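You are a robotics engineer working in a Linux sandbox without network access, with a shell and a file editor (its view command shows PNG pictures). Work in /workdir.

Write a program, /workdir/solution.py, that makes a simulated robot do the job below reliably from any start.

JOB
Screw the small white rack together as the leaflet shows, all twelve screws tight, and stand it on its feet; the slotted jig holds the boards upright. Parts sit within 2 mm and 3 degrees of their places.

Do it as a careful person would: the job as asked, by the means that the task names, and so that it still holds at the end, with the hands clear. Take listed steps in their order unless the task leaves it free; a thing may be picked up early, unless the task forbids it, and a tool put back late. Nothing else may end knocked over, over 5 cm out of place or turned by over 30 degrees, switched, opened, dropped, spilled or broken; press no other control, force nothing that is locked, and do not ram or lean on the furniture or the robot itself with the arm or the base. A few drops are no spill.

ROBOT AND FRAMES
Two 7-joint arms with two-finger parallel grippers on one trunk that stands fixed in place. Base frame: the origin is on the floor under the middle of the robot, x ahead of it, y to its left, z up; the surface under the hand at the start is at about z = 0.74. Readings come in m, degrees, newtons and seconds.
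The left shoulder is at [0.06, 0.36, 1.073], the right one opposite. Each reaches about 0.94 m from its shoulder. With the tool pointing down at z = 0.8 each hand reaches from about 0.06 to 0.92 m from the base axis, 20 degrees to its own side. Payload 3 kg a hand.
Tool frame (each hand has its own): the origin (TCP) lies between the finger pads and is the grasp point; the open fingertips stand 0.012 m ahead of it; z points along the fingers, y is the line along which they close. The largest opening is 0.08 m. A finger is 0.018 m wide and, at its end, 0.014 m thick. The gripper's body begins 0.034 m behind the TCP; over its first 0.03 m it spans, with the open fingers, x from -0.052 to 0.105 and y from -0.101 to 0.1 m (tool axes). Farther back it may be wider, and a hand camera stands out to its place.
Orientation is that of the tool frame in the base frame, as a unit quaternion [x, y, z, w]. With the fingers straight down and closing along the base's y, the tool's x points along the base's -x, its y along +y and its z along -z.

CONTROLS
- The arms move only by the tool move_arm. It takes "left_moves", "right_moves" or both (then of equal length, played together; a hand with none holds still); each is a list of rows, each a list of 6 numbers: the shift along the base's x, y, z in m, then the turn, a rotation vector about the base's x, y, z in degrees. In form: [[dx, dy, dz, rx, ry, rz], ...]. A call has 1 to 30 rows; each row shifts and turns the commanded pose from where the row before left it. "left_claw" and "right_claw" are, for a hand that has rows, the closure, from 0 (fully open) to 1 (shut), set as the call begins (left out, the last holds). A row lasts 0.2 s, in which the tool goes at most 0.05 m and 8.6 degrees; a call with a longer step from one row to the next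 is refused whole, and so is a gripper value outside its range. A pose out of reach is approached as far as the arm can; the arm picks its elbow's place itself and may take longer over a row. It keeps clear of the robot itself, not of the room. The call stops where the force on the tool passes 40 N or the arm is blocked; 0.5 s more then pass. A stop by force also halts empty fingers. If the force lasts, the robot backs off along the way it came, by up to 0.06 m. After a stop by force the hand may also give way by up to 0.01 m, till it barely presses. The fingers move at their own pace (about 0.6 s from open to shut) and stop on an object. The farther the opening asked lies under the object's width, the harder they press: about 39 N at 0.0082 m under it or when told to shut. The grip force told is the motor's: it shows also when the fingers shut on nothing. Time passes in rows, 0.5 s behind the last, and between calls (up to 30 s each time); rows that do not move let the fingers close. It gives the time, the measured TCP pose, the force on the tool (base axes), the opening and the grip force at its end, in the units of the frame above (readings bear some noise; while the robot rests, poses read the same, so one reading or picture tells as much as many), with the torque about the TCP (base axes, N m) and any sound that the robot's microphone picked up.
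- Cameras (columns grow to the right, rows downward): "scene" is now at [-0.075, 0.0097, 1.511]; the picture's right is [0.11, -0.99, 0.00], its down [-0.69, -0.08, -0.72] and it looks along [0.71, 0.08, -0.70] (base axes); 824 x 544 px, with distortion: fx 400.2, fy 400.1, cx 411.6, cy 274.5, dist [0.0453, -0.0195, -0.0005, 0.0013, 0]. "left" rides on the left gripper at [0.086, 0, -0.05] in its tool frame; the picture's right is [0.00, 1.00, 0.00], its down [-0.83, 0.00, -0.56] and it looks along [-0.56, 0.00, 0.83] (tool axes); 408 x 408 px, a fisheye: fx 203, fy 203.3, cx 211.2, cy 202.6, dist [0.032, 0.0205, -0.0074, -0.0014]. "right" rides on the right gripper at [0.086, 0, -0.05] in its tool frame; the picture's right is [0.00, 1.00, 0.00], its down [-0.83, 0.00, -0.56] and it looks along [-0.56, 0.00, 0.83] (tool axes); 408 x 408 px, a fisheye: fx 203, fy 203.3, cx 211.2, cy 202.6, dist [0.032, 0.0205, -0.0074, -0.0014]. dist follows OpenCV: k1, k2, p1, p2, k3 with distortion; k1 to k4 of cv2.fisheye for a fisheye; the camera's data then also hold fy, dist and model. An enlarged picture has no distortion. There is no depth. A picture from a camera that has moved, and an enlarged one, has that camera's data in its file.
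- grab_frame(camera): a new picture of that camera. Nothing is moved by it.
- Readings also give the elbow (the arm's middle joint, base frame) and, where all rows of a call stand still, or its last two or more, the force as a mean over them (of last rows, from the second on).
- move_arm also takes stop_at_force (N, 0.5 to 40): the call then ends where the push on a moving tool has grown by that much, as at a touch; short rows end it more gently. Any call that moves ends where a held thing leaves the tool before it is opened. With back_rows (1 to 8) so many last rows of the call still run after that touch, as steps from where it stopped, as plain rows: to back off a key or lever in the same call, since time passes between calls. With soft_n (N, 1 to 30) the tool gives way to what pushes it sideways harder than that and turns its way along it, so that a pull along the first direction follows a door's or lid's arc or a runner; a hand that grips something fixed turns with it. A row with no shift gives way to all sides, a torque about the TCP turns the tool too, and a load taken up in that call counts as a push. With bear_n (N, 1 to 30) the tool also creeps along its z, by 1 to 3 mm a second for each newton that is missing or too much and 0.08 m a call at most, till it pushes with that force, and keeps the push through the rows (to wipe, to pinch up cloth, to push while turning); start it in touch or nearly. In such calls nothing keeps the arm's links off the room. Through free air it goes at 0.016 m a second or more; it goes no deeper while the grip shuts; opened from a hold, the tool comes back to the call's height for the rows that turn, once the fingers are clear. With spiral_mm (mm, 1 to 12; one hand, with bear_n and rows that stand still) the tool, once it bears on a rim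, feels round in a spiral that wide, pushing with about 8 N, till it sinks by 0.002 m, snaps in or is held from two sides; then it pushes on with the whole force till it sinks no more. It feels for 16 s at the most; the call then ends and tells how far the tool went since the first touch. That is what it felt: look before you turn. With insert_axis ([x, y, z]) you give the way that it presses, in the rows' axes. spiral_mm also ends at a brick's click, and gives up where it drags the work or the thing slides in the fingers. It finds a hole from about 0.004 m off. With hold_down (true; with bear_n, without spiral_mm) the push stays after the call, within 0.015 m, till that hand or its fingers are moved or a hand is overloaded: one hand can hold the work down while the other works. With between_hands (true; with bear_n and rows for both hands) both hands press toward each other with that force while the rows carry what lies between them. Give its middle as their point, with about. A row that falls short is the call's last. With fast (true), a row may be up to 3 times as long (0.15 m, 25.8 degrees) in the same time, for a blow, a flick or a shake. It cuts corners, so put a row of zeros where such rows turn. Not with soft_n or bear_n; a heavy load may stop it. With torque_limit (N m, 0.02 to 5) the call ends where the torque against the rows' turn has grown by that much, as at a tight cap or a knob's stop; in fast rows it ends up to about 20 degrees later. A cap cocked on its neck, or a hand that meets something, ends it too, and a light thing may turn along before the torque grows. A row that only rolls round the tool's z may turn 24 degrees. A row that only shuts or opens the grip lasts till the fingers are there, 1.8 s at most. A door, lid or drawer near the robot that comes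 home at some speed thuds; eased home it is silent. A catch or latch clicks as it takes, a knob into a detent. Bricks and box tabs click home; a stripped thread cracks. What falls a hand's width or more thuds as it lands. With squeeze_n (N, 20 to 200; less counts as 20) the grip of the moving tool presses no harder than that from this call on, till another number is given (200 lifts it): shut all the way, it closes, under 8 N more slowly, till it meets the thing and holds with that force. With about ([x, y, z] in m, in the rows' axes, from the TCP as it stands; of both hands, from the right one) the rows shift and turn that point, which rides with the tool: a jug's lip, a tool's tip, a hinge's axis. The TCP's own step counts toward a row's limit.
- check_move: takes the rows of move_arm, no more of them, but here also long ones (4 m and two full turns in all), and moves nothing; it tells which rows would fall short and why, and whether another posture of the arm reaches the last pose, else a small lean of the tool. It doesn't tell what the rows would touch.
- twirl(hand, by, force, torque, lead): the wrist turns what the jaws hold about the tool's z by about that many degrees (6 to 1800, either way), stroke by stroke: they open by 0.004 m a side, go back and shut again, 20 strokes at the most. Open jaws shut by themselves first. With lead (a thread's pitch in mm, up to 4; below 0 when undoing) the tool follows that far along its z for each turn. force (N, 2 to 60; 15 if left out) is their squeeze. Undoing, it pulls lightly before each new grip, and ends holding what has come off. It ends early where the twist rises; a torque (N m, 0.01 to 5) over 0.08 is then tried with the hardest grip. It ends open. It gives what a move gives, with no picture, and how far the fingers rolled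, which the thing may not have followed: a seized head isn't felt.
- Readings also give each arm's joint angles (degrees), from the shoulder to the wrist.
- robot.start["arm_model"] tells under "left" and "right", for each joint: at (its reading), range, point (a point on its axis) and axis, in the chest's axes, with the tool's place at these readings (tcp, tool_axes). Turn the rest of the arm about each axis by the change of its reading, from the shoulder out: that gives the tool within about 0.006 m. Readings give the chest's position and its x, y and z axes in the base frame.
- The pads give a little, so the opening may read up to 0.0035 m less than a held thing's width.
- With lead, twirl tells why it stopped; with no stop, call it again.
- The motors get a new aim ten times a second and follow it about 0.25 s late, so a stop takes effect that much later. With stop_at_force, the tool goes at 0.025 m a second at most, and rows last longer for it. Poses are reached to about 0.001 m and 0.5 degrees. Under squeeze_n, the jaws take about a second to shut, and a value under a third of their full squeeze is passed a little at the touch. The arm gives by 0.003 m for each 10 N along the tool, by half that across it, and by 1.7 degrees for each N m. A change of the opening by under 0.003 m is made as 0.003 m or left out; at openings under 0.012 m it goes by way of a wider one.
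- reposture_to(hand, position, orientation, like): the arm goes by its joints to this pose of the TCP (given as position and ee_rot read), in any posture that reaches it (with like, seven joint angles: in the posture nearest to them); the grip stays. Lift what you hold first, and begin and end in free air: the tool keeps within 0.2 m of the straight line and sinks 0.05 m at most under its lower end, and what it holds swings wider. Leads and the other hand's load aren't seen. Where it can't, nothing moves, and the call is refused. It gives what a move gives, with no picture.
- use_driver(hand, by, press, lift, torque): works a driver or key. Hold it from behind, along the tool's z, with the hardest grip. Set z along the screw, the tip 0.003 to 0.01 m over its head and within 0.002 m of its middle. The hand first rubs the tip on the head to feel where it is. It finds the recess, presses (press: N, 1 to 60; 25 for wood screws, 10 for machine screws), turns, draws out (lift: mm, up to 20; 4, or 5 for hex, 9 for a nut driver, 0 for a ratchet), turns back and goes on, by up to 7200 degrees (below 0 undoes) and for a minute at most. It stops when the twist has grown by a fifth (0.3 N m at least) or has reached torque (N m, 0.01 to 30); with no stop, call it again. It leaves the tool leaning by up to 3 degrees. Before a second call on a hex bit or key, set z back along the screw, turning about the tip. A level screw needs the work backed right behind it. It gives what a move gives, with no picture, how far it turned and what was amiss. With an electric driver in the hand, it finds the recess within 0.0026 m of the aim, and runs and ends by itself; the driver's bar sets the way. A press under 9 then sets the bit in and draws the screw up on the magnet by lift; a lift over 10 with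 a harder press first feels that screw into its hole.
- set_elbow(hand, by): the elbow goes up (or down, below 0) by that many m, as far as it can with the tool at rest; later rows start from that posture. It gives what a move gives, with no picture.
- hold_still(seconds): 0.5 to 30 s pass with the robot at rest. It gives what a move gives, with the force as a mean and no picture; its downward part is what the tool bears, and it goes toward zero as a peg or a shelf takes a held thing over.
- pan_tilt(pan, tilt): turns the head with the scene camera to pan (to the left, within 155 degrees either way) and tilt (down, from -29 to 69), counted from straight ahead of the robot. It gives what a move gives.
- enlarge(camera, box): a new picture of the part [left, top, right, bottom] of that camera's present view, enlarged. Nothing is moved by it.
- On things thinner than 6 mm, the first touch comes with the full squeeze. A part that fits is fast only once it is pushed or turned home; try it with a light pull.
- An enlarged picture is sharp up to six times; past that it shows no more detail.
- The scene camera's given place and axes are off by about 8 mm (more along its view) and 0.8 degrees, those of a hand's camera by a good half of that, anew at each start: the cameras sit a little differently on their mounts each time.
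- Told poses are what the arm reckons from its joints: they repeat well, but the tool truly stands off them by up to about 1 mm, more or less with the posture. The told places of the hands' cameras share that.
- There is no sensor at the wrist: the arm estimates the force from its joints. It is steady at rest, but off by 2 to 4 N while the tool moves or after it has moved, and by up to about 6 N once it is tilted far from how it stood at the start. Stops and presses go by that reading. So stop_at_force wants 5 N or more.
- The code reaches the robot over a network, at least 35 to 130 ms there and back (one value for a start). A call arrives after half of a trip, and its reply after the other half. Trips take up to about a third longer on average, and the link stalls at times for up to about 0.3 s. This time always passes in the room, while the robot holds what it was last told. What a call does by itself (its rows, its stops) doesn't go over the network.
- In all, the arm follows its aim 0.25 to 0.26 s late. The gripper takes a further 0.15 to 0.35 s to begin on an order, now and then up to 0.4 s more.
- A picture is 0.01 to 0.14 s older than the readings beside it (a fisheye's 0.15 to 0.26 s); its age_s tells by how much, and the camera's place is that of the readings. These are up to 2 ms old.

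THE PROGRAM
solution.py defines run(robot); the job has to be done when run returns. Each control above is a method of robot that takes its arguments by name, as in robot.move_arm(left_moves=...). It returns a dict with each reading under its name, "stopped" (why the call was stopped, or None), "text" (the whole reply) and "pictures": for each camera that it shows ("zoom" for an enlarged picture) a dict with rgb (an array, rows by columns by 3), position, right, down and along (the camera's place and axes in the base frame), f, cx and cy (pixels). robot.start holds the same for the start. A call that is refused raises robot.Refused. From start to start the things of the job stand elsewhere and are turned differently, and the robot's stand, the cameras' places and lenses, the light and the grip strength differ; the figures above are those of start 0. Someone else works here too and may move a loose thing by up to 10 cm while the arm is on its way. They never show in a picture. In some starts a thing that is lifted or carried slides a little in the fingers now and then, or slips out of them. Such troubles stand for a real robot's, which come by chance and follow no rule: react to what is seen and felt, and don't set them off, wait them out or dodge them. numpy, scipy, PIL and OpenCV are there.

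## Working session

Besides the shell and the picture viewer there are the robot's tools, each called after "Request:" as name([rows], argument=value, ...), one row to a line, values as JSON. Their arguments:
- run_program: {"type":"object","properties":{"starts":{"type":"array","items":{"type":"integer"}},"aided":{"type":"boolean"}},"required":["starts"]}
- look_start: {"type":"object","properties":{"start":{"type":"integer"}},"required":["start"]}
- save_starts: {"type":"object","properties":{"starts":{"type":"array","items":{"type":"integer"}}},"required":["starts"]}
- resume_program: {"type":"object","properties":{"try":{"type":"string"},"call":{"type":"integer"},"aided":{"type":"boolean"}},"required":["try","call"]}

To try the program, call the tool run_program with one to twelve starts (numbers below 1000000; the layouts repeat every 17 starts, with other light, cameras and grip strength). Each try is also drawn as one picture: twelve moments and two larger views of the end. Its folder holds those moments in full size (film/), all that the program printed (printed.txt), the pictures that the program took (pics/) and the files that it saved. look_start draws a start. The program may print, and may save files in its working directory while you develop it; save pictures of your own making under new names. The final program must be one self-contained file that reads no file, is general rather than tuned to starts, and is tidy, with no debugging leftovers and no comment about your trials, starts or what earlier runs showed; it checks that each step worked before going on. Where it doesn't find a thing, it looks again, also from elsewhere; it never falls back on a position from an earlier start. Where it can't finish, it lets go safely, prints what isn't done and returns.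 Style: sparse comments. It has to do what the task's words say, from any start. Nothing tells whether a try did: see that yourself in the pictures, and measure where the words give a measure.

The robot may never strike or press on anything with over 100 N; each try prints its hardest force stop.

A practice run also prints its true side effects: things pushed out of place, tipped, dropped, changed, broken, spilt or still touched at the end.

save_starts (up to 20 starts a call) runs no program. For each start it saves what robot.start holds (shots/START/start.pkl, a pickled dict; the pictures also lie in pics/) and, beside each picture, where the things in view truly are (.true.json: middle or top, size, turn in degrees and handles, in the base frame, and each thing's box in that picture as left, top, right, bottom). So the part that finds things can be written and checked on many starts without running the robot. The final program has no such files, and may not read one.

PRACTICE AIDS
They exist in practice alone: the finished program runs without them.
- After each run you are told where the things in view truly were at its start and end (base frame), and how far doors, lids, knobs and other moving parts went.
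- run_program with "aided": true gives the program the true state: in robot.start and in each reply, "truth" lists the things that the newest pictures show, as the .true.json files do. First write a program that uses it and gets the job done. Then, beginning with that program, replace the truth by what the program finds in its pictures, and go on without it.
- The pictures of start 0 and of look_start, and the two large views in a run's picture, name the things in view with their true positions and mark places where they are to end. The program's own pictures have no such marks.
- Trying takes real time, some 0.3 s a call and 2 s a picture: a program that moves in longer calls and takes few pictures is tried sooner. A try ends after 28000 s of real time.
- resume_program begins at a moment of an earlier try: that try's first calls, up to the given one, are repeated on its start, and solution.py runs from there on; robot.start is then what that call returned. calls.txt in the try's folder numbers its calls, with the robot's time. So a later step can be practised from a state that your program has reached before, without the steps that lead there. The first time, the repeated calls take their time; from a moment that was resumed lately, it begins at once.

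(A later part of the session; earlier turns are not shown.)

```bash
cd /workdir && cat src/h_tool.py src/j_driving.py; sed -n 125,252p src/h_parts.py
```

```text
# ---------------------------------------------------------------- the electric driver

DRIVER_GRIP = Pose((0, 0, 0.198), attitude(0, 35))
PAST_DRIVER = (0, 35, -20, 0.38, 0)


def driver_turn(view, seat, pitch=0.0005):
    """How far the driver is turned from its seat, by the cross on its top and its red way bar; 0 if they don't show."""
    plan = view.plan(grid(seat @ Pose(Z * 0.22), 0.022, pitch))[..., 0]
    spots = np.dstack(np.mgrid[-18:19, -18:19][::-1]) * pitch

    def match(turn):
        near, far = np.sort(abs(spots @ spin(Z * turn)[:2, :2])).transpose(2, 0, 1)
        cross = np.float32(np.clip((0.0012 - near) / pitch, 0, 1) * (far < 0.006))
        return cv2.matchTemplate(-plan, cross, cv2.TM_CCOEFF_NORMED).max()

    def redness(turn):
        bar = seat.turned(spin(Z * turn)) @ Pose((-0.029, 0, 0.106))
        red, green, blue = view.sample(view.project(grid(bar, 0.005, 0.001))).T
        return np.percentile(red - green - 2 * abs(green - blue), 80)

    square = max(range(-44, 46, 2), key=match)
    if match(square) < 0.65:
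        return 0
    return next((turn for turn in square + np.array([0, 90, -90]) if redness(turn) > 0.3), square)


class Toolkeeper(Joiner):
    """Takes the electric driver, aims it and puts it back."""

    def check_holder(self):
        """Measure the holder; gives the driver's seat in it."""
        self.sight(self.right, self.holder, PAST_DRIVER, FLAT)
        self.hand_driver.pose = self.holder.pose
        return self.holder.pose @ Pose(DRIVER_HOLE)

    def grip_driver(self):
        arm, goal = self.right, self.driver.pose @ DRIVER_GRIP
        self.travel(arm, goal - goal.R[:, 2] * 0.06, width=0.066)
        arm.move(goal, step=0.01, stop_at_force=10)
        arm.settle(goal, tries=1)
        arm.take(self.driver, 0.042)
        self.proven_grip = arm.grip

    def leave_driver(self):
        self.right.release(0.066)
        self.right.back_off(-self.right.aim.R[:, 2] * 0.06, step=0.015)

    def square_driver(self):
        """Turn the driver back where it has spun in its stand; its handle is square, so any two faces serve."""
        arm, driver = self.right, self.driver
        for _ in range(4):
            driver.pose = seat = self.check_holder()
            turn = driver_turn(arm.look(driver.corners(0.02)), seat)
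            self.note('driver turn', turn)
            if abs(turn) < 5:
                return
            start = (abs(turn) + 30) % 90 - 30
            driver.pose, end = (seat.turned(spin(Z * np.sign(turn) * angle)) for angle in (start, max(start - abs(turn), -45)))
            self.grip_driver()
            arm.move(arm.carrying(end), turn=5, feel=True, stop_at_force=15)
            self.leave_driver()

    def take_driver(self):
        arm = self.right
        if arm.held is not self.driver:
            self.square_driver()
            self.grip_driver()
        if (rise := self.table + STAND + 0.013 - self.bit()[2]) > 0.002:
            arm.move(arm.aim + Z * rise, step=0.008, stop_at_force=20)

    def return_driver(self):
        arm = self.right
        self.take_driver()
        seat = arm.carrying(self.check_holder())
        self.travel(arm, seat + Z * (STAND + 0.004), margin=0.005, rest=2)
        arm.settle(seat + Z * (STAND - PLATE + 0.003), arm.grip.p)
        self.note('down', arm.move(seat - Z * 0.004, step=0.004, feel=True, stop_at_force=8), (arm.told.p - seat.p) * 1e3, arm.force)
        if arm.told.p[2] > seat.p[2] + 0.01:
            arm.move(rest=3, bear_n=7, spiral_mm=4, **DOWN)
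            self.note('spiral', (arm.told.p - seat.p) * 1e3)
        if arm.told.p[2] > seat.p[2] + 0.01:
            arm.back_off(Z * (seat.p[2] + STAND + 0.01 - arm.told.p[2]), step=0.008)
            raise Trouble('the driver does not go into its stand')
        self.leave_driver()

    def bit(self):
        return self.right.told(self.right.grip.p)

    def aim_bit(self, place):
        arm = self.right
        arm.settle(Pose.holding(arm.grip.p, place, arm.aim.R), arm.grip.p)

    def upright_over(self, place, height, clear):
        """The tool pose that holds the upright thing with its origin so high over a place, turned to be in reach."""
        arm, boxes = self.right, self.obstacles() + self.left.body()
        bearing = heading(place - arm.links.shoulder)
        for yaw in bearing + np.array([-15, -5, -25, 5, -35, 15]):
            pose = arm.carrying(Pose.flat(*(place + Z * height), yaw))
            if (self.room(arm, [pose + level(bearing) * 0.008], Boxes()) > 0
                    and arm.hand(pose - Z * clear, load=False).gap(boxes) > 0.004):
                return pose
        raise Trouble('the place is out of reach')


# ---------------------------------------------------------------- driving screws

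RECESS, BIT_RADIUS, STANDING = 0.003, 0.0029, 0.0128
AROUND = [(0, 0), (-1, 0), (1, 0), (0, 1), (0, -1), (-1.4, 1.2), (1.4, -1.2), (1.4, 1.2), (-1.4, -1.2)]
HOLE_RIM, HEAD_RIM = (COUNTERSINK, 3, 115), (HEAD_RADIUS, 65, 180)


def rim_marks(view, disc, pose, reach, cover):
    """Marks on a dark disc, given as its radius and the span of angles from the camera's side that are free."""
    near = heading(pose.local(view.pose.p))
    spokes = np.array([level(near + sign * angle) for angle in range(*disc[1:], 6) for sign in (-1, 1)])
    return trace(view, pose, spokes * disc[0], np.cross(Z, spokes), reach, cover, dark=True)


def find_rim(views, place, disc):
    pose, share, _ = refine(disc, views, Pose(place), FREE[:len(views) + 1], (0.003, 0.0015, 0.0006), rim_marks)
    return pose.p if share > 0.65 else None


def find_stud(views, hole):
    """Where a hole and the head of the screw in it are, as the second of two views shows them."""
    places = [find_rim([view], hole, HOLE_RIM) for view in views]
    if any(place is None for place in places):
        raise Trouble('the hole is not where it was')
    views[0].pose += places[1] - places[0]
    for height in (0.0145, 0.009, 0.003):
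        head = find_rim(views, places[1] + Z * height, HEAD_RIM)
        if head is not None and np.linalg.norm((head - places[1])[:2]) < 0.0035:
            return places[1], head
    raise Trouble('no screw shows in the hole')


def find_bit(view, pose, pitch=0.0002):
    """A point on the ray to the tip of a bit near the pose, which shows dark before the white frame."""
    side = unit(np.cross(Z, pose.local(view.pose.p)))
    points = grid(pose @ Pose(R=np.c_[side, Z, np.cross(side, Z)]), (0.011, 0.024), pitch)
    plan = cv2.GaussianBlur(view.plan(points)[..., 2], (0, 0), 1)
    plan = np.maximum(plan, np.percentile(plan, 90) - 0.85)
    y, x = np.mgrid[-15:33, -25:26] * pitch
    outside = abs(x) - np.minimum(0.0003 + 0.42 * y, BIT_RADIUS)
    score = 1.0
    for sign in (-1, 1):
        light, dark = ((sign * x >= 0) & (abs(outside - band) < 0.0006) for band in (0.0006, -0.0006))
        dark &= y > 0
        score *= np.maximum(cv2.matchTemplate(plan, np.float32(light / light.sum() - dark / dark.sum()), cv2.TM_CCORR), 0)
    _, contrast, _, (column, row) = cv2.minMaxLoc(score)
    if contrast < 0.2 ** 2:
        raise Trouble('the tip of the bit does not show')
    return points[row + 15, column + 25]


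class Driller(Fitter):
    """Works the electric driver."""

    def around(self, step):
        yaw = self.driver.pose.yaw
        return [(level(yaw) * along + level(yaw + 90) * across) * step for along, across in AROUND]

    def gauge_bit(self, rung):
        """Measure where the bit's tip is in the hand: by a picture of it before a rung, and by a touch on that."""
        arm = self.right
        hover = self.upright_over(rung, PROUD + 0.014, 0.035)
        tip, ray = hover(arm.grip.p), hover.R @ (arm.grip.p - arm.mount.p)
        self.travel(arm, hover + (rung - tip + ray * (tip - rung)[2] / ray[2]), margin=0.005, rest=2)
        view = arm.look(self.driver.pose(Boxes([(-0.012, 0.012), (-0.012, 0.012), (-0.005, 0.015)]).corners()))
        ray = view.tool.local(find_bit(view, view.tool @ arm.grip)) - arm.mount.p

        def place_tip(longer):
            axis = arm.grip.R[:, 2]
            tip = arm.mount.p + ray * ((arm.grip.p - arm.mount.p) @ axis - longer) / (ray @ axis)
            self.note('bit', arm.grip.local(tip) * 1e3)
            arm.grip = Pose(tip, spin_between(arm.grip.p, tip) @ arm.grip.R)

        place_tip(0)
        above = Pose.holding(arm.grip.p, rung + Z * 0.008, arm.aim.R)
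        if not (arm.move(above + Z * 0.012, above, step=0.005, feel=True, stop_at_force=6)
                or arm.move(above - Z * 0.02, step=0.0015, feel=True, stop_at_force=6)):
            raise Trouble('the frame is not felt under the bit')
        longer = arm.exact()(arm.grip.p)[2] - rung[2]
        arm.back_off(Z * (PROUD + 0.014), step=0.015)
        if abs(longer) > 0.012:
            raise Trouble('the frame is not felt under the bit')
        place_tip(longer)

    def look_at_stud(self, index, sides=(0.07, 0)):
        arm, views, expected = self.right, [], self.frame.pose(HOLES[index])
        hover = self.upright_over(expected, PROUD + 0.014, 0.035)
        for side in sides:
            self.travel(arm, hover - hover.R[:, 1] * side, margin=0.005, rest=2)
            views.append(arm.look(expected + STUD.grown(0.01).corners()))
        hole, head = find_stud(views, expected)
        self.note('stud', index, (hole - expected) * 1e3, (head - hole) * 1e3)
        self.frame.pose += (hole - expected) / 2
        return hole, head

    def seat_bit(self, head):
        """Set the bit down on and around the head's middle till it sinks well below the top, as seen or as felt."""
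        arm, top, offsets = self.right, head[2], self.around(0.0012)
        for offset in offsets[:5] + offsets[:3]:
            above = np.r_[head[:2], top + 0.003] + offset
            arm.move(arm.aim + (above - self.bit()), step=0.008, rest=2)
            self.aim_bit(above)
            arm.move(arm.aim - Z * 0.006, step=0.002, rest=5, bear_n=5, **DOWN)
            depth = top - self.bit()[2]
            self.note('seat', (self.bit() - head) * 1e3, arm.force)
            if RECESS / 2 < depth < RECESS + 0.003:
                return
            arm.back_off(Z * (max(depth, 0) + 0.003), step=0.003)
            if depth > RECESS:
                break
            top = min(top - min(depth, 0), head[2] + RECESS)
        arm.move(arm.aim + Z * 0.012)
        raise Trouble('the bit does not find the recess')

    def start_screw(self, pilot):
        """Hang a screw that stands beside its pilot hole over it by the bit's magnet, and press till it bites."""
        arm, start, sunk = self.right, self.bit()[2], 0
        for offset in self.around(0.0013):
            arm.back_off(Z * (sunk + 0.004), step=0.002, rest=2)
            self.aim_bit(np.r_[pilot[:2], start + 0.001] + offset)
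            arm.move(arm.aim - Z * 0.002, arm.aim - Z * 0.004 - level(self.driver.pose.yaw) * 0.001, step=0.001)
            arm.move(rest=10, bear_n=12, **DOWN)
            self.note('pressed', (self.bit() - pilot) * 1e3, arm.force)
            sunk = max(start - self.bit()[2], 0)
            # One that goes all the way down has slipped off the board.
            if 0.002 < sunk < 0.009:
                return
        arm.back_off(Z * (sunk + 0.008), step=0.002)
        raise Trouble('the screw does not bite')

    def run_driver(self, depth):
        """Press on the seated driver, which starts it, till it stalls; gives the height of its tip then."""
        arm = self.right
        arm.move(arm.aim - Z * depth, step=0.0006, bear_n=24, **DOWN)
        for _ in range(8):
            last = self.bit()[2]
            arm.move(rest=8, bear_n=28, **DOWN)
            self.note('run', (self.bit()[2] - self.frame.pose.p[2]) * 1e3, arm.force, arm.reading('wrist_torque'))
            if self.bit()[2] > last - 0.0003:
                break
        stalled = self.bit()[2]
        arm.back_off(Z * 0.012, step=0.004)
        arm.move(arm.aim + Z * 0.022)
        return stalled

    def drive(self, index):
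        """Drive a screw till the driver stalls with its head flush."""
        self.take_driver()
        if self.frame_moved:
            self.sight(self.right, self.frame, PAST_DRIVER, FLAT)
        self.frame_moved, self.right.grip = True, self.proven_grip
        self.gauge_bit(self.frame.pose(HOLES[index] * X))
        hole, head = self.look_at_stud(index)
        self.frame_moved, proud = False, head[2] - hole[2]
        if proud < 0.005 and index not in self.begun:
            self.loose.remove(index)
            self.used, self.counted = self.used - 1, False
            return
        # A screw that stands in its pilot hole sinks no farther by itself, however low the pictures put it.
        if proud > STANDING - 0.0025 and index not in self.begun:
            head[2] = max(head[2], hole[2] + STANDING)
        self.seat_bit(head)
        self.proven_grip = self.right.grip
        if self.bit()[2] > hole[2] + STANDING - 0.0006:
            self.start_screw(hole + self.misses[index] * (not self.tight))
        self.begun.add(index)
        sunk = hole[2] - self.run_driver(min(proud, PROUD - 0.003))
        self.frame_moved = True
        hole, head = self.look_at_stud(index, (0, 0.07))
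        self.frame_moved = False
        if sunk < RECESS - 0.0015 or head[2] > hole[2] + 0.0022:
            raise Trouble('the screw does not go home')
        self.loose.remove(index)
        self.tight.append(index)

    def screw_frame(self):
        """Fix the frame that lies on the boards, from the bottom board to the top one."""
        self.begun = set()
        for _ in range(4):
            for index in sorted(range(len(HOLES)), key=lambda k: self.frame.pose(HOLES[k]) @ [0.3, 1, 0]):
                if index not in self.loose + self.tight:
                    self.persist(self.set_screw, index, tries=14)
            self.park(self.left)
            for index in sorted(self.loose):
                self.persist(self.drive, index, tries=8)
                if index not in self.tight:
                    break
            self.persist(self.return_driver)
            self.persist(self.square_driver)
            if len(self.tight) == len(HOLES):
                return
        raise Trouble('screws keep falling out of their holes')

    def entering(self, slot, ahead, depth, lean=0):
        """The tool pose with the held board's near corner so far from its place in the slot's mouth."""
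        seat, axes = self.in_slot(slot), self.jig.pose.R
        return self.left.carrying(Pose.holding(CORNER, seat(CORNER) + axes @ [ahead, 0, SLOT_DEPTH - depth],
                                               spin(-axes[:, 1] * lean) @ seat.R))

    def check_board(self, turns):
        """Measure how the board sits in the fingers, in which it may have turned; gives the view of its lower end."""
        arm, board = self.left, self.left.held
        views = [arm.look(board.pose(Boxes([span, (-0.012, 0.012), (0.04, 0.055)]).corners()))
                 for span in ((-0.09, -0.03), (0.03, 0.09))]
        tool = views[0].tool
        cover = self.others(board) + arm.hand(tool, load=False)
        free = np.vstack([FREE[[1, 2, 5]], np.r_[np.cross(arm.grip.inverse().p, Y) * np.radians(0.5), Y * 0.5]])
        pose, *_ = max((refine(BOARD_SIDES, views, tool @ Pose(R=spin(Y * turn)) @ arm.grip, free, cover=cover)
                        for turn in turns), key=lambda fit: fit[2])
        pose, share, _ = refine(BOARD_SIDES, views, pose @ Pose(X * board_slide(views[0], pose)), free, cover=cover)
        self.note('board in hand', round(share, 2), (tool @ arm.grip).local(pose.p) * 1e3, spin_of((tool @ arm.grip).R.T @ pose.R))
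        if share > 0.4:
            board.pose, arm.grip = pose, tool.inverse() @ pose
        return views[1]

    def lead_in(self, slot, aside):
        """Put the board's near corner in, swing the board upright along the slot's end and push; tells whether it is in."""
        arm, jig = self.left, self.jig
        view = self.check_board((0, 7, -7))
        window = jig.pose.local(view.hit(view.project(arm.held.pose(CORNER)), jig.pose.p))[0] - 0.0035
        offset = slot_offset(view, jig.pose @ Pose((window, slot * PITCH, 0)))
        self.note('slot', offset * 1e3, window)
        jig.pose += jig.pose.R[:, 1] * offset
        corner, before, start = arm.grip(CORNER), arm.grip, self.entering(slot, 0.006, -0.005, 8)
        arm.settle(start + jig.pose.R[:, 1] * aside, corner, 3)
        trim = start.inverse() @ arm.aim
        for path, step, force in (([(0.006, 0.007, 8)], 0.002, 8), ([(-0.001, 0.007, 8), (-0.002, 0.007, 0)], 0.002, 10),
                                  ([(-0.001, 0.015, 0), (0, SLOT_DEPTH + 0.006, 0)], 0.003, 10)):
            if arm.move(*(self.entering(slot, *place) @ trim for place in path), step=step, turn=1.2, about=corner,
                        feel=True, stop_at_force=force):
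                break

        def short():
            return arm.told.p[2] - self.entering(slot, 0, SLOT_DEPTH).p[2]

        self.note('short', short() * 1e3, path, arm.force, arm.reading('wrist_torque'))
        if SLOT_DEPTH / 2 > short() > 0.004:
            arm.move(rest=5, bear_n=18, **DOWN)
        self.check_board((0, 7, -7, 15, -15))
        self.note('turned', before.apart(arm.grip), short() * 1e3)
        if short() < 0.007 and before.apart(arm.grip)[1] < 4:
            return True
        arm.back_off(Z * max(SLOT_DEPTH + 0.01 - short(), 0.01), step=0.005)
        return False

    def insert_board(self, board, slot):
        arm = self.left
        if arm.held:
            self.travel(arm, arm.aim + [-0.05, 0.15, 0.15])
            self.sight(self.right, self.jig, FROM_ABOVE, FLAT)
            self.park(self.right)
        else:
            self.sight(arm, self.jig, FROM_ABOVE, FLAT, OPEN)
            self.sight(arm, board, FROM_ABOVE, FLAT)
            self.grasp(arm, board, BOARD_GRIP, THICK, free=FLAT)
            arm.move(arm.aim + Z * 0.045, step=0.015)
        for aside in (0, 0, -0.0012, 0.0012):
            self.travel(arm, self.entering(slot, 0.006, -0.02, 8), margin=0.004)
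            arm.move(self.entering(slot, 0.006, -0.01, 8), step=0.004, rest=2, feel=True, stop_at_force=10)
            if self.lead_in(slot, aside):
                break
        else:
            raise Trouble('the board does not go into its slot')
        arm.release(0.034)
        arm.back_off(self.jig.pose.R @ [-0.05, 0, 0.01], step=0.02)
        board.pose = self.in_slot(slot)

    def stand_boards(self):
        for board, slot in zip(self.boards, (-1, 0, 1)):
            self.persist(self.insert_board, board, slot)
        self.shelves = Thing(SHELVES, self.jig.pose @ Pose.flat(0, 0, BOARD_LENGTH - SLOT_DEPTH, 90))
        self.things = [thing for thing in self.things if thing not in self.boards] + [self.shelves]

    def find_holes(self, thing):
        """Where the six holes of the standing boards or of a frame on them are, seen from close above."""
        views = self.sight(self.left, thing, FROM_CLOSE, FLAT, OPEN)
        places = thing.pose(HOLES)
        for k, place in enumerate(places):
            pixel = find_hole(views[k // 2], Pose(place), thing.shape.radius, 0.002)
            if pixel is not None:
                places[k] = views[k // 2].hit(pixel, place)
        self.note('holes at', (thing.pose.local(places) - HOLES)[:, :2].ravel() * 1e3)
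        return places

    def lay_frame(self, frame):
        """Lay the frame on the boards with its holes over their pilot holes."""
        arm, shelves = self.left, self.shelves
        if arm.held:
            self.set_down(arm, self.pile, arm.width + 0.014)
        if frame.pose.p[2] < shelves.pose.p[2]:
            self.pilots, self.pile = self.find_holes(shelves), None
        aim = goal = shelves.pose + Z * THICK
        grip, width, _ = self.choose(arm, frame, frame_grips(), [goal])
        self.sight(arm, frame, FROM_ABOVE, FREE)
        self.pile, errors = self.pile or frame.pose, []
        for allowed in (0.0011, 0.0011, 0.0013, 0.0016, 0.002):
            self.grasp(arm, frame, grip, width, free=FREE)
            if frame.pose.p[2] > shelves.pose.p[2]:
                arm.move(arm.aim + Z * 0.004, step=0.004, rest=2)
            else:
                arm.move(arm.aim + Z * 0.03, step=0.015)
                self.travel(arm, arm.carrying(aim) + Z * 0.02, rest=2)
            self.check_grip(arm)
            arm.move(arm.carrying(aim) + Z * 0.003, step=0.008, rest=2)
            arm.settle(arm.carrying(aim) + Z * 0.003, arm.grip.p, 3)
            arm.move(arm.aim - Z * 0.003, step=0.002, rest=1)
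            arm.release(width + 0.012)
            arm.back_off(Z * 0.03, step=0.01)
            frame.pose = goal
            self.misses = (self.pilots - self.find_holes(frame)) * [1, 1, 0]
            miss = np.linalg.norm((goal(HOLES) - frame.pose(HOLES))[:, :2], axis=1).max()
            self.note('misses', round(miss * 1e3, 1), self.misses[:, :2].ravel() * 1e3)
            if miss < allowed:
                self.frame, self.loose, self.tight = frame, [], []
                return
            # The arm's small errors depend on its posture and come again, so the next aim makes up for them.
            errors.append([*(frame.pose.p - aim.p)[:2], wrap(frame.pose.yaw - aim.yaw)])
            x, y, turn = np.median(errors, 0)
            aim = goal.turned(spin(-Z * turn)) - np.array([x, y, 0])
        raise Trouble('the frame does not come to lie over the pilot holes')
```

```bash
cd /workdir && sed -n 135,620p src/i_screws.py
```

```text
        for ahead, sideways in ((-0.14, 0.13), (0.03, 0.16), (0.04, 0.03), (0.01, -0.15), (-0.14, -0.13)):
            if self.take_stance(arm, holder.pose([ahead + shift, sideways - shift, 0]), (0, 15, -1, 0.31, 0)):
                views += tiles(arm, holder.pose @ Pose(-X * 0.025), (0.19, 0.18))
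        if not self.fit(holder, views, reach=0.008):
            self.sight(arm, holder, FROM_ABOVE)
            raise Trouble('the screw holder is not where it was')
        self.hand_driver.pose, self.driver.pose = holder.pose, holder.pose @ Pose(DRIVER_HOLE)
        areas = [(holder.pose([-0.04, 0, 0]), (0.2, 0.24)), *((holder.pose(Z * height), (0.15, 0.1)) for height in (PLATE, BLOCK))]
        found = self.count_screws(views, areas)
        if sum(score > 0.78 for _, score in found) < 2 * len(HOLES) - self.used:
            middle, beyond = self.work_place.at_height(self.table).p + X * 0.05, holder.pose.p - Y * 0.36
            for ahead, place in itertools.product((-0.1, 0.12), (middle + Y * 0.12, middle - Y * 0.15, beyond)):
                if self.take_stance(arm, place + [ahead, shift, 0], (0, 15, -1, 0.42, 0)):
                    views += tiles(arm, Pose(place + X * (ahead + 0.05)), (0.15, 0.18))
            found = self.count_screws(views, areas + [(middle, (0.17, 0.3)), (beyond, (0.22, 0.13)), (self.jig.pose.p, (0.07, 0.14))])
        self.things = [thing for thing in self.things if thing.shape is not SCREW] + [Thing(SCREW, pose) for pose, _ in found]
        self.note('screws', len(found), [(*holder.pose.local(p.p).round(3), round(heading(-p.R[:, 2])), round(s, 2)) for p, s in found])
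        self.counted, self.mirages = True, self.mirages if found else []

    def update_screws(self):
        """After a mishap, put down what the fingers still hold and count the screws anew."""
        arm = self.right
        if arm.held is self.driver:
            self.return_driver()
        if not self.counted:
            arm.held = None
            if arm.aim.p[2] < self.table + 0.06:
                arm.back_off(Z * 0.03, step=0.012)
            self.empty_fingers()
        if not self.counted or not self.screws:
            self.scan_holder()

    def plan_pinch(self, screw, direct, more=Boxes(), limit=40):
        """The cheapest pinch, where a tight place and each like pinch that has failed add to the cost; or None."""
        arm, walls = self.right, self.others(*self.screws) + more
        close = walls.near(screw.pose.p, 0.2)
        neighbours = sum((thing.solid for thing in self.screws if thing is not screw), Boxes())
        best, limit = None, min(limit, 3.5) if direct else limit
        for cost, pose, opening in pinches(screw.pose, self.holder.pose, direct, close, limit):
            if cost >= limit:
                break
            gap = fingers(opening).at(pose + Z * 0.003).gap(close)
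            if gap < 0.0003 or (gap := min(gap, HAND.at(pose).gap(close) - 0.0015)) < 0.0003:
                continue
            jaws = Boxes([(-0.009, 0.009), (-opening / 2 - 0.015, opening / 2 + 0.015), (0, FINGERTIP)]).at(pose)
            cost += max(0, 0.002 - gap) / 0.0007 + 4 * np.clip(1 - jaws.gap(neighbours) / 0.0015, 0, 2)
            cost += sum(1 + 5 * (distance < 0.004 and angle < 10) for distance, angle in map(pose.apart, self.failures)
                        if distance < 0.03)
            column = [pose.back(HOVER) + Z * z for z in np.arange(0, 0.2, 0.015)]
            if (cost < limit and sum((arm.hand(above, opening, False) for above in column), Boxes()).gap(walls) > 0.003
                    and self.room(arm, [pose + Z * 0.003, *column[::5]], walls, opening) > 0):
                best, limit = (cost, pose, opening), cost
        return best

    def spot(self, screw, half):
        """Measure a screw from where the hand is, searching so far around."""
        arm, pose, upright = self.right, screw.pose, stands(screw.pose)
        view = arm.look(screw.corners(half * np.array([1, 1, 0.7])))
        cover = self.others(screw).grown([0.001, 0.001, -0.0005]) + arm.hand(view.tool)
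        floor = np.r_[pose.p[:2], self.floor_at(pose(TIP / 3))]
        guesses = [(pose, 0.7)] + [(self.rest(other), 0) for other, _ in lying_screws([view], floor, half, cover) if not upright]
        fits = [fit_screw([view], guess, cover, freedom(guess, (X, Y), [] if upright else [Z]), unseen=unseen)
                for guess, unseen in guesses]
        fits = [fit for fit in fits if all(overlap(fit[0], other.pose) < 0.5 for other in self.screws if other is not screw)]
        found, score = max(fits, key=lambda fit: fit[1] - 5 * fit[0].apart(pose)[0], default=(pose, 0))
        self.note('spot', round(score, 2), (found.p - pose.p) * 1e3, round(heading(-found.R[:, 2]) - heading(-pose.R[:, 2])))
        if score < 0.5:
            self.mirages.append(pose)
            raise Trouble('the screw is not where it was')
        screw.pose = found

    def reach(self, goal, width=None, rest=0):
        """Travel with the right hand. The arm drifts in posture on its way, so it goes to a tight place by its joints."""
        arm = self.right
        joints = arm.links.easy(goal)
        if joints is not None and arm.links.boxes(joints).gap(self.obstacles()) < 0.04:
            with contextlib.suppress(Barred):
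                self.swing(arm, goal)
                arm.move(width=width)
                self.note('swung', arm.joints, joints)
        self.travel(arm, goal, width, 0.003, rest=rest)

    def pinch(self, screw, pose, opening):
        """Take the screw and lift it."""
        arm, before, upright = self.right, screw.pose, stands(screw.pose)
        self.counted = False
        self.failures.append(pose)
        self.note('pinch', (pose.local(before([[0, 0, 0], TIP])) * 1e3).round().tolist(), round(heading(-pose.R[:, 0])))
        up = Z if upright else -pose.R[:, 2]
        self.reach(pose + up * HOVER, opening, 2)
        self.spot(screw, 0.012)
        fitted = screw.pose
        if max(np.linalg.norm(fitted(end) - before(end)) for end in (HEAD, TIP / 2)) > 0.004:
            self.settled()
            raise Trouble('the screw has rolled')
        pose = pose + (fitted.p - before.p) * [1, 1, 0]
        arm.move(pose + up * 0.006, step=0.005, rest=2, stop_at_force=12)
        arm.settle(pose + up * 0.006, Z * FINGERTIP, 1)
        arm.move(arm.aim - up * (0.006 if upright else 0.011), step=0.003, feel=True, stop_at_force=6)
        self.note('down', (arm.told.p - pose.p) * 1e3)
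        self.pinching()
        tool = arm.told
        arm.back_off(up * (HOVER + 0.012 * upright), step=0.012)
        self.note('width', arm.width)
        if arm.width < SHUT:
            # The very tips may hold it all the same.
            arm.move(tool + up * 0.009, step=0.012, feel=True, stop_at_force=8)
            self.let_go_of_screw(opening)
            raise Trouble('the fingers missed the screw')
        depths = np.linspace(0, SCREW_LENGTH, 31)
        spine = tool.local(fitted(-Z * depths[:, None]))
        if arm.width > 0.012:
            k, way = 15, heading(-fitted.R[:, 2])
        else:
            k = 0 if arm.width > 0.0045 else abs(spine[:, 0]).argmin()
            way = heading(tool.R[:, 0] * np.sign(spine[-1, 0] - spine[0, 0]))
        held = tool(spine[k] * [1, 0, 1])
        screw.pose = Pose.flat(*held, heading(-tool.R[:, 0])) if upright else lying(held - level(way) * depths[k], way)
        arm.hold(screw, tool)

    def settled(self):
        """The last pinch has done no harm, and all screws are accounted for."""
        self.failures.pop()
        self.counted = True

    def pinching(self):
        """Shut the fingers, and tell whether something is between them."""
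        self.right.move(width=0, squeeze_n=20, feel=True)
        return self.right.width > SHUT

    def let_go_of_screw(self, width):
        self.right.release(width)
        self.right.back_off(Z * 0.03, step=0.012)
        if self.pinching():
            raise Trouble('the screw clings to a finger')

    def free_lane(self, R):
        """A place on the block or else beside it for the pinched screw, and the tool's pose; R points the screw ahead."""
        arm, holder, boxes = self.right, self.holder.pose, self.obstacles()
        head, width = arm.grip.p if arm.held else Z * FINGERTIP, arm.width + 0.009
        others = sum((screw.solid for screw in self.screws if screw is not arm.held), Boxes())
        for turn, sway, lane in sorted(itertools.product((0, 180), (0.03, 0), LANES), key=lambda choice: -choice[2][2]):
            place = lying(holder(lane) + Z * HEAD_RADIUS, holder.yaw + turn)
            turned = spin(Z * (holder.yaw + turn)) @ R
            pose = Pose.holding(head, place.p, turned).at_height(self.table + lane[2] + reach_down(turned))
            if (SCREW.solid.at(place).gap(others) > 0.008 and fingers(width).at(pose).gap(others) > 0.001
                    and self.room(arm, [pose + Z * z for z in (0.01, 0.03)], boxes, width, sway=sway) > 0.002):
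                return self.rest(place), pose
        raise Trouble('there is no room for the screw on the holder')

    def empty_fingers(self):
        """Drop what the fingers hold on the block; a screw that clings to a pad is wiped off on it."""
        arm = self.right
        for tilt, lowest in ((-25, 0.016), (-30, -0.004), (25, -0.004)):
            if not self.pinching():
                return
            pose = self.free_lane(attitude(0, tilt))[1]
            self.reach(pose + Z * 0.04)
            arm.move(pose + Z * 0.016, step=0.012)
            arm.release(min(arm.width + 0.009, OPEN))
            arm.move(pose + Z * lowest, step=0.003, feel=True, stop_at_force=10)
            arm.back_off(Z * 0.03, step=0.012)

    def put_aside(self, screw):
        """Lay the pinched screw where it can be pinched directly."""
        arm = self.right
        place, pose = self.free_lane(lying(0 * X, 0).R @ arm.grip.R.T)
        self.reach(pose + Z * 0.025)
        arm.move(pose + Z * 0.005, step=0.012)
        arm.move(pose - Z * 0.004, step=0.003, feel=True, stop_at_force=6)
        self.let_go_of_screw(arm.width + 0.009)
        screw.pose = place
        self.spot(screw, 0.03)
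        self.note('laid')
        self.settled()

    def strokes(self, screw, least_lean):
        """Ways to roll a screw or shove its head with the driver's bit, as (cost, the driver's path, the screw's pose then)."""
        walls, start = self.others(self.driver, *self.screws), screw.pose
        neighbours = sum((thing.solid for thing in self.screws if thing is not screw), Boxes())
        gear = DRIVER.solid + self.right.hand(DRIVER_GRIP, 0.042, load=False)
        floor = self.floor_at(start(TIP / 3))
        fences = walls[(walls.c + walls.h)[:, 2] > floor + 0.004]
        leeway = min(0.003, SCREW.solid.at(start).gap(fences) - 1e-4)
        outward = level(heading(start.p - self.right.links.shoulder))
        leans = [spin(np.cross(outward, Z) * lean) @ spin(Z * self.holder.pose.yaw) for lean in range(least_lean, 19, 6)]
        R = next((R for R in leans if self.right.links.easy(Pose(start.p + outward * 0.025 + Z * 0.1, R) @ DRIVER_GRIP)
                  is not None), leans[-1])
        for sign, (cost, depth, landing) in itertools.product((1, -1), LANDINGS):
            path, height = [], start(-Z * depth)[2] - 0.0022
            for angle, behind in [(0, landing)] + [(angle, 0.0046) for angle in range(6, 80, 6)]:
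                end = rolled(start, sign * angle)
                bit = rolled(end, -sign * np.degrees(behind / (APEX - depth)))(-Z * depth)
                height = height if angle else max(height, self.floor_at(bit) + 0.0008)
                path.append(Pose(bit, R).at_height(height))
                if (gear.at(path[-1] + Z * 0.003).gap(walls) < 0 or SCREW.solid.at(end).gap(fences) < leeway
                        or self.right.links.easy(path[-1] @ DRIVER_GRIP) is None
                        or not angle and (DRIVER.solid.at(path[0]).gap(neighbours) < -0.001 or height > bit[2])):
                    break
                cost += 0.05 + 1.5 * (angle > 0 and SCREW.solid.at(end).gap(neighbours) < 0.001)
                if angle and angle % 12 == 0:
                    yield cost, list(path), self.rest(end, 0.1)
        for turn, aside in itertools.product((-15, 15), (0, 0.001)):
            way = level(heading(-start.R[:, 2]) + turn)
            first = start.p + start.R[:, 2] * 0.007 + np.cross(Z, way) * aside * np.sign(turn) - Z * 0.0025
            path = [Pose(first + way * far, R) for far in np.arange(0, 0.045, 0.004)]
            if (floor > self.table + 0.004 and self.right.links.easy(path[-1] @ DRIVER_GRIP) is not None
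                    and all(gear.at(pose + Z * 0.003).gap(walls) > -0.0005 for pose in path)):
                yield 14 + 500 * aside, path, self.rest(start + way * 0.025, 0.1)

    def plan_stroke(self, screw):
        """The stroke after which a screw is easiest to pinch, if that beats pinching it now."""
        plan = self.plan_pinch(screw, False)
        start, best, limit = screw.pose, None, plan[0] - 1 if plan else 60
        for cost, path, end in sorted(list(self.strokes(screw, 0)) or self.strokes(screw, 12), key=lambda stroke: stroke[0]):
            screw.pose = end
            cost += 4 * sum(path[0].apart(done)[0] < 0.004 for done in self.raked)
            plan = self.plan_pinch(screw, False, limit=min(limit - cost, 20))
            nearer = np.subtract(*(np.linalg.norm(pose.p - self.right.links.shoulder) for pose in (start, end)))
            cost += plan[0] if plan else 35 - nearer / 0.004 + 25 * (nearer < -0.012)
            if cost < limit:
                best, limit = (cost, path, end), cost
        screw.pose = start
        return best

    def rake(self, screws):
        """Roll screws out of corners with the driver's bit; tells whether any could be."""
        arm, paths = self.right, []
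        for screw in screws:
            if not stands(screw.pose) and (stroke := self.plan_stroke(screw)):
                self.note('stroke', round(stroke[0], 1), len(stroke[1]), self.holder.pose.local(screw.pose.p).round(3))
                paths.append(stroke[1])
                screw.pose, self.counted = stroke[2], False
        if not paths:
            return False
        self.raked += [path[0] for path in paths]
        self.persist(self.take_driver)
        try:
            for path in paths:
                self.draw_bit([arm.carrying(pose) for pose in path])
        finally:
            self.persist(self.return_driver)
        return True

    def draw_bit(self, path):
        """Lower the bit from over the stand's height and draw it along the path; it gives up at any touch."""
        arm, near = self.right, path[0] + Z * 0.008
        self.reach(near + Z * STAND, rest=2)
        if not arm.move(near, step=0.005, rest=2, feel=True, stop_at_force=10):
            arm.settle(near, arm.grip.p, 1)
            slip = arm.aim.p - near.p
            if not arm.move(arm.aim - Z * 0.008, step=0.003, feel=True, stop_at_force=6):
                self.note('raked', arm.move(*(Pose(pose.p + slip, arm.aim.R) for pose in path[1:]), step=0.002, feel=True, stop_at_force=8))
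        arm.back_off(Z * (near.p[2] + STAND - arm.aim.p[2]), step=0.012)

    def slide_holder(self, *shifts):
        """Drag the holder by its block to places so far from its present one; tells whether there was room to."""
        arm, holder, boxes = self.right, self.holder.pose, self.others(self.holder)
        around = self.others(self.holder, self.driver, self.hand_driver, *self.screws)
        if HOLDER.solid.at(holder + shifts[0] + unit(shifts[0]) * 0.01 + Z * 0.006).gap(around) < 0.001:
            return False
        for ahead, aside, tilt in itertools.product(np.arange(-0.016, -0.125, -0.008), (0, 0.015, -0.015, 0.03, -0.03), (8, 20)):
            R = attitude(0, tilt)
            pose = holder @ Pose.holding(Z * FINGERTIP, (ahead, aside, 0), R).at_height(BLOCK + reach_down(R))
            if self.room(arm, [pose + Z * 0.025, pose], boxes, OPEN) > 0.003 < self.room(arm, [pose + shifts[0]], around, OPEN):
                self.note('slide', np.round(shifts, 3).tolist(), ahead, aside, tilt)
                self.counted = False
                self.drag(arm, pose, *(pose + shift for shift in shifts))
                for thing in (self.holder, self.driver, self.hand_driver):
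                    thing.pose += shifts[-1]
                return True
        return False

    def sweep(self, screws):
        """Shift the holder toward a screw that lies along its side, and back, which leaves a gap; tells whether it did."""
        holder = self.holder.pose
        for screw in screws:
            x, y, z = holder.local(screw.pose([HEAD, TIP])).T
            shift = holder.R[:, 1] * np.sign(y[0]) * SWEEP
            if z.max() < PLATE and abs(x).min() < 0.14 and 0.085 < abs(y).max() < 0.103 and self.slide_holder(shift, shift / 8):
                self.sweeps += 1
                return True
        return False

    def make_room(self, screws):
        """Shift the holder away from the rack where screws lie on that side; tells whether it did."""
        holder = self.holder.pose
        near = Boxes([(-0.145, 0.145), (0.09, 0.22), (0.1, 0.2)]).at(holder).gap(self.others(self.holder, self.driver)) < 0
        if (self.holder_home is None and near and any(holder.local(screw.pose.p)[1] > 0.02 for screw in screws)
                and self.slide_holder(-Y * 0.055)):
            self.holder_home = holder.p
            return True
        return False

    def return_holder(self):
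        if self.holder_home is None:
            return
        for _ in range(4):
            self.driver.pose = self.check_holder()
            shift = (self.holder_home - self.holder.pose.p) * [1, 1, 0]
            self.note('holder off', shift * 1e3)
            if np.linalg.norm(shift) < 0.02:
                return
            self.slide_holder(shift * 0.9)
        raise Trouble('the screw holder does not slide back')

    def cheapest(self, screws, direct, limit):
        """The screw that is easiest to pinch, with the tool's pose and the opening; or None."""
        best = None
        for screw in sorted(screws, key=lambda screw: -screw.pose.p[2]):
            if limit > 0.5 and (plan := self.plan_pinch(screw, direct, limit=limit)):
                best, limit = (screw, *plan[1:]), plan[0]
        if best:
            self.note('cost', direct, round(limit, 1), self.holder.pose.local(best[0].pose.p).round(3))
        return best

    def free_up(self, screws, insist=True):
        """Move one of the screws, or one in their way, to a lane, or else roll them; tells whether anything was done."""
        near = [other for other in self.screws if other in screws or other.pose.p[2] < self.table + BLOCK
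                and any(other.solid.gap(screw.solid) < 0.02 for screw in screws)]
        plan = self.cheapest(screws, False, FAIR / 2) or self.cheapest(near, False, FAIR)
        if insist and not plan:
            if self.make_room(screws) or self.sweeps < 6 and self.sweep(screws) or len(self.raked) < 30 and self.rake(screws):
                return True
            plan = self.cheapest(screws, False, 25)
        if plan:
            self.pinch(*plan)
            self.put_aside(plan[0])
        return bool(plan)

    def gather_screws(self):
        """Take away the screws that the rack would keep the hand from."""
        rack = RACK_SPACE.at(self.work_place) + JIG.solid.at(self.jig_home or self.jig.pose)
        for _ in range(16):
            self.update_screws()
            awkward = [screw for screw in self.screws if self.holder.pose.local(screw.pose(TIP / 2))[1] > -0.02
                       and self.failed_at(screw.pose) < 5 and not self.plan_pinch(screw, True, rack)]
            if not self.free_up(awkward, self.jig_home is not None):
                break
        self.park(self.right)

    def pivot(self):
        """Swing the pinched screw upright by drawing it over an edge of the holder's block."""
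        arm, holder, head, boxes = self.right, self.holder.pose, self.right.grip.p, self.obstacles()
        for x, y, turn in ((-0.1375, -0.045, 0), (-0.1375, 0, 0), (-0.0925, -0.09, 90), (-0.1375, 0.045, 0)):
            edge, yaw = holder([x, y, BLOCK]), holder.yaw + turn
            path = [Pose.holding(head, edge - level(yaw) * back + Z * up, attitude(yaw, tilt)) for back, up, tilt in (
                (0.032, 0.008, -33), (0.022, 0.01, -33), (0.014, 0.017, -33), (0.002, 0.021, -33), (0.002, 0.021, CARRY_TILT))]
            if all(arm.hand(pose, load=False).gap(boxes) > 0.002 and (joints := arm.links.easy(pose)) is not None
                   and arm.links.boxes(joints).gap(boxes) > 0.002 for pose in path):
                break
        else:
            raise Trouble('no edge of the holder is free')
        self.reach(path[0] + Z * 0.025)
        arm.raise_elbow()
        arm.move(path[0], step=0.012)
        arm.move(*path[1:], step=0.004, turn=6, about=head)
        arm.move(arm.aim + Z * 0.025 - level(yaw) * 0.004, step=0.012)
        arm.grip = Pose(head, attitude(0, CARRY_TILT).T)
        self.note('pivoted', arm.joints)

    def take_screw(self):
        """Bring a screw upright into the right hand."""
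        for _ in range(8):
            self.update_screws()
            if plan := self.cheapest(self.screws, True, 3.5):
                screw, upright = plan[0], stands(plan[0].pose)
                laid_out = screw.pose.p[2] > self.table + BLOCK
                self.pinch(*plan)
                if (0.005 if laid_out else 0.0063) < self.right.width < 0.0085:
                    if not upright:
                        self.pivot()
                    return screw
                if upright:
                    raise Trouble('the screw is not held by its head')
                self.put_aside(screw)
            elif not self.free_up(self.screws):
                self.counted = False
                break
        raise Trouble('no screw is within reach')


# ---------------------------------------------------------------- setting screws

class Fitter(Picker):
    """Stands the screws in their holes."""

    def __init__(self, robot):
        super().__init__(robot)
        self.frame_moved, self.offered = False, False

    def watch(self, point):
        """Put the left camera where it sees the point from the side."""
        arm = self.left
        for yaw, tilt, distance in itertools.product((-80, -65), (35, 25, 45), (0.34, 0.42)):
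            pose = viewpoint(point, yaw, tilt, 70 - tilt, distance)
            if self.room(arm, [pose], self.obstacles() + self.right.body(), OPEN) > 0.02:
                if arm.aim.apart(pose)[0] > 0.005:
                    self.travel(arm, pose, OPEN, 0.015, rest=2)
                return
        raise Trouble('the left camera cannot get a side view')

    def sight_hole(self, hole, points):
        """Pictures from both hands and the hole's place in them; the left one is shifted to agree with the right one."""
        views = [arm.look(points) for arm in (self.right, self.left)]
        pixels = [find_hole(view, Pose(hole), COUNTERSINK, 0.008) for view in views]
        if all(pixel is not None for pixel in pixels):
            rays, apart = [view.rays(pixel) for view, pixel in zip(views, pixels)], views[1].pose.p - views[0].pose.p
            near, far = np.linalg.lstsq(np.c_[rays[0], -rays[1]], apart, rcond=None)[0]
            seen, miss = views[0].pose.p + rays[0] * near, rays[0] * near - rays[1] * far - apart
            self.note('hole', (seen - hole) * 1e3, miss * 1e3)
            views[1].pose += miss
            self.frame_moved |= np.linalg.norm(seen - hole) > 0.003
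            if np.linalg.norm(miss) < 0.003:
                return views, seen
        self.frame_moved = True
        raise Trouble('the hole is not where it was')

    def check_screw(self, views):
        """Measure how the screw hangs in the fingers."""
        arm, tool, best = self.right, views[0].tool, (None, 0)
        for lean, yaw in [(0, 0), *itertools.product((16, 32), range(0, 360, 45))]:
            if best[1] < 0.9:
                fit = fit_screw(views, (tool @ arm.grip).turned(spin(level(yaw) * lean)), arm.hand(tool, load=False),
                                reaches=(0.005, 0.0025, 0.0012, 0.0008), unseen=0.7, rim=0, crown=0)
                best = max(best, fit, key=lambda fit: fit[1])
        if best[1] < 0.7:
            raise Trouble('the screw is not in the fingers')
        self.note('in hand', round(best[1], 2), (best[0].p - (tool @ arm.grip).p) * 1e3, spin_of(best[0].R @ (tool @ arm.grip).R.T))
        arm.grip = tool.inverse() @ best[0]

    def occupied(self, hole):
        """Whether the left camera sees a screw standing in the hole."""
        view, pose = self.left.look(hole + STUD.grown(0.015).corners()), Pose(hole + Z * (PROUD - 0.002))
        return fit_screw([view], pose, self.frame.solid, freedom(pose, (X, Z), [Y]))[1] > 0.32

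    def straighten(self, R, hole):
        """The attitude that holds the screw as upright as there is room for, and how deep it can then go."""
        arm, boxes = self.right, self.obstacles()
        lean = spin_of(spin_between(R @ arm.grip.R[:, 2], Z))
        for left, depth in ((0, 0.013), (0, 0.01), (4, 0.009), (8, 0.008)):
            turned = spin(lean * max(0, 1 - left / (np.linalg.norm(lean) + 1e-9))) @ R
            pose = Pose.holding(arm.grip(TIP), hole - Z * depth, turned)
            if arm.hand(pose, 0.016, False).gap(boxes) > 0.001 and arm.links.easy(pose, 1) is not None:
                return turned, depth
        raise Trouble('the screw does not hang upright')

    def lower_screw(self, screw, hole):
        """Stand the held screw in the hole and let go of it."""
        arm = self.right
        self.travel(arm, self.upright_over(hole, SCREW_LENGTH + 0.02, 0.033), margin=0.005)
        arm.move(arm.aim - Z * 0.012, step=0.008, rest=2)
        for _ in range(3):
            views, hole = self.sight_hole(hole, np.vstack([screw.corners(0.005), hole - Z * 0.008]))
            self.check_screw(views)
            tip = arm.grip(TIP)
            R, deepest = self.straighten(views[0].tool.R, hole)
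            arm.settle(Pose.holding(tip, hole + Z * 0.003, R), tip)
            self.offered = True
            arm.move(arm.aim - Z * (0.003 + deepest), step=0.003, feel=True, stop_at_force=7)
            depth = hole[2] - arm.told(tip)[2]
            self.note('in', depth * 1e3, deepest)
            if depth > 0.65 * deepest:
                return self.let_go_of_screw(0.016)
            arm.back_off(Z * (depth + 0.008), step=0.005, rest=2)
        raise Trouble('the screw does not go into its hole')

    def set_screw(self, index):
        """See to it that a screw stands in a hole of the frame."""
        self.update_screws()
        if self.frame_moved:
            self.park(self.right)
            self.sight(self.left, self.frame, FROM_ABOVE, FLAT)
            self.frame_moved = False
        hole, rung = self.frame.pose([HOLES[index], HOLES[index] * X])
        self.watch(rung)
        if self.offered and self.occupied(hole):
            self.counted = False
        else:
            self.offered, screw = False, self.take_screw()
            self.watch(rung)
            self.lower_screw(screw, hole)
            self.things.remove(screw)
            self.settled()
        self.loose.append(index)
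        self.used, self.offered = self.used + 1, False
```

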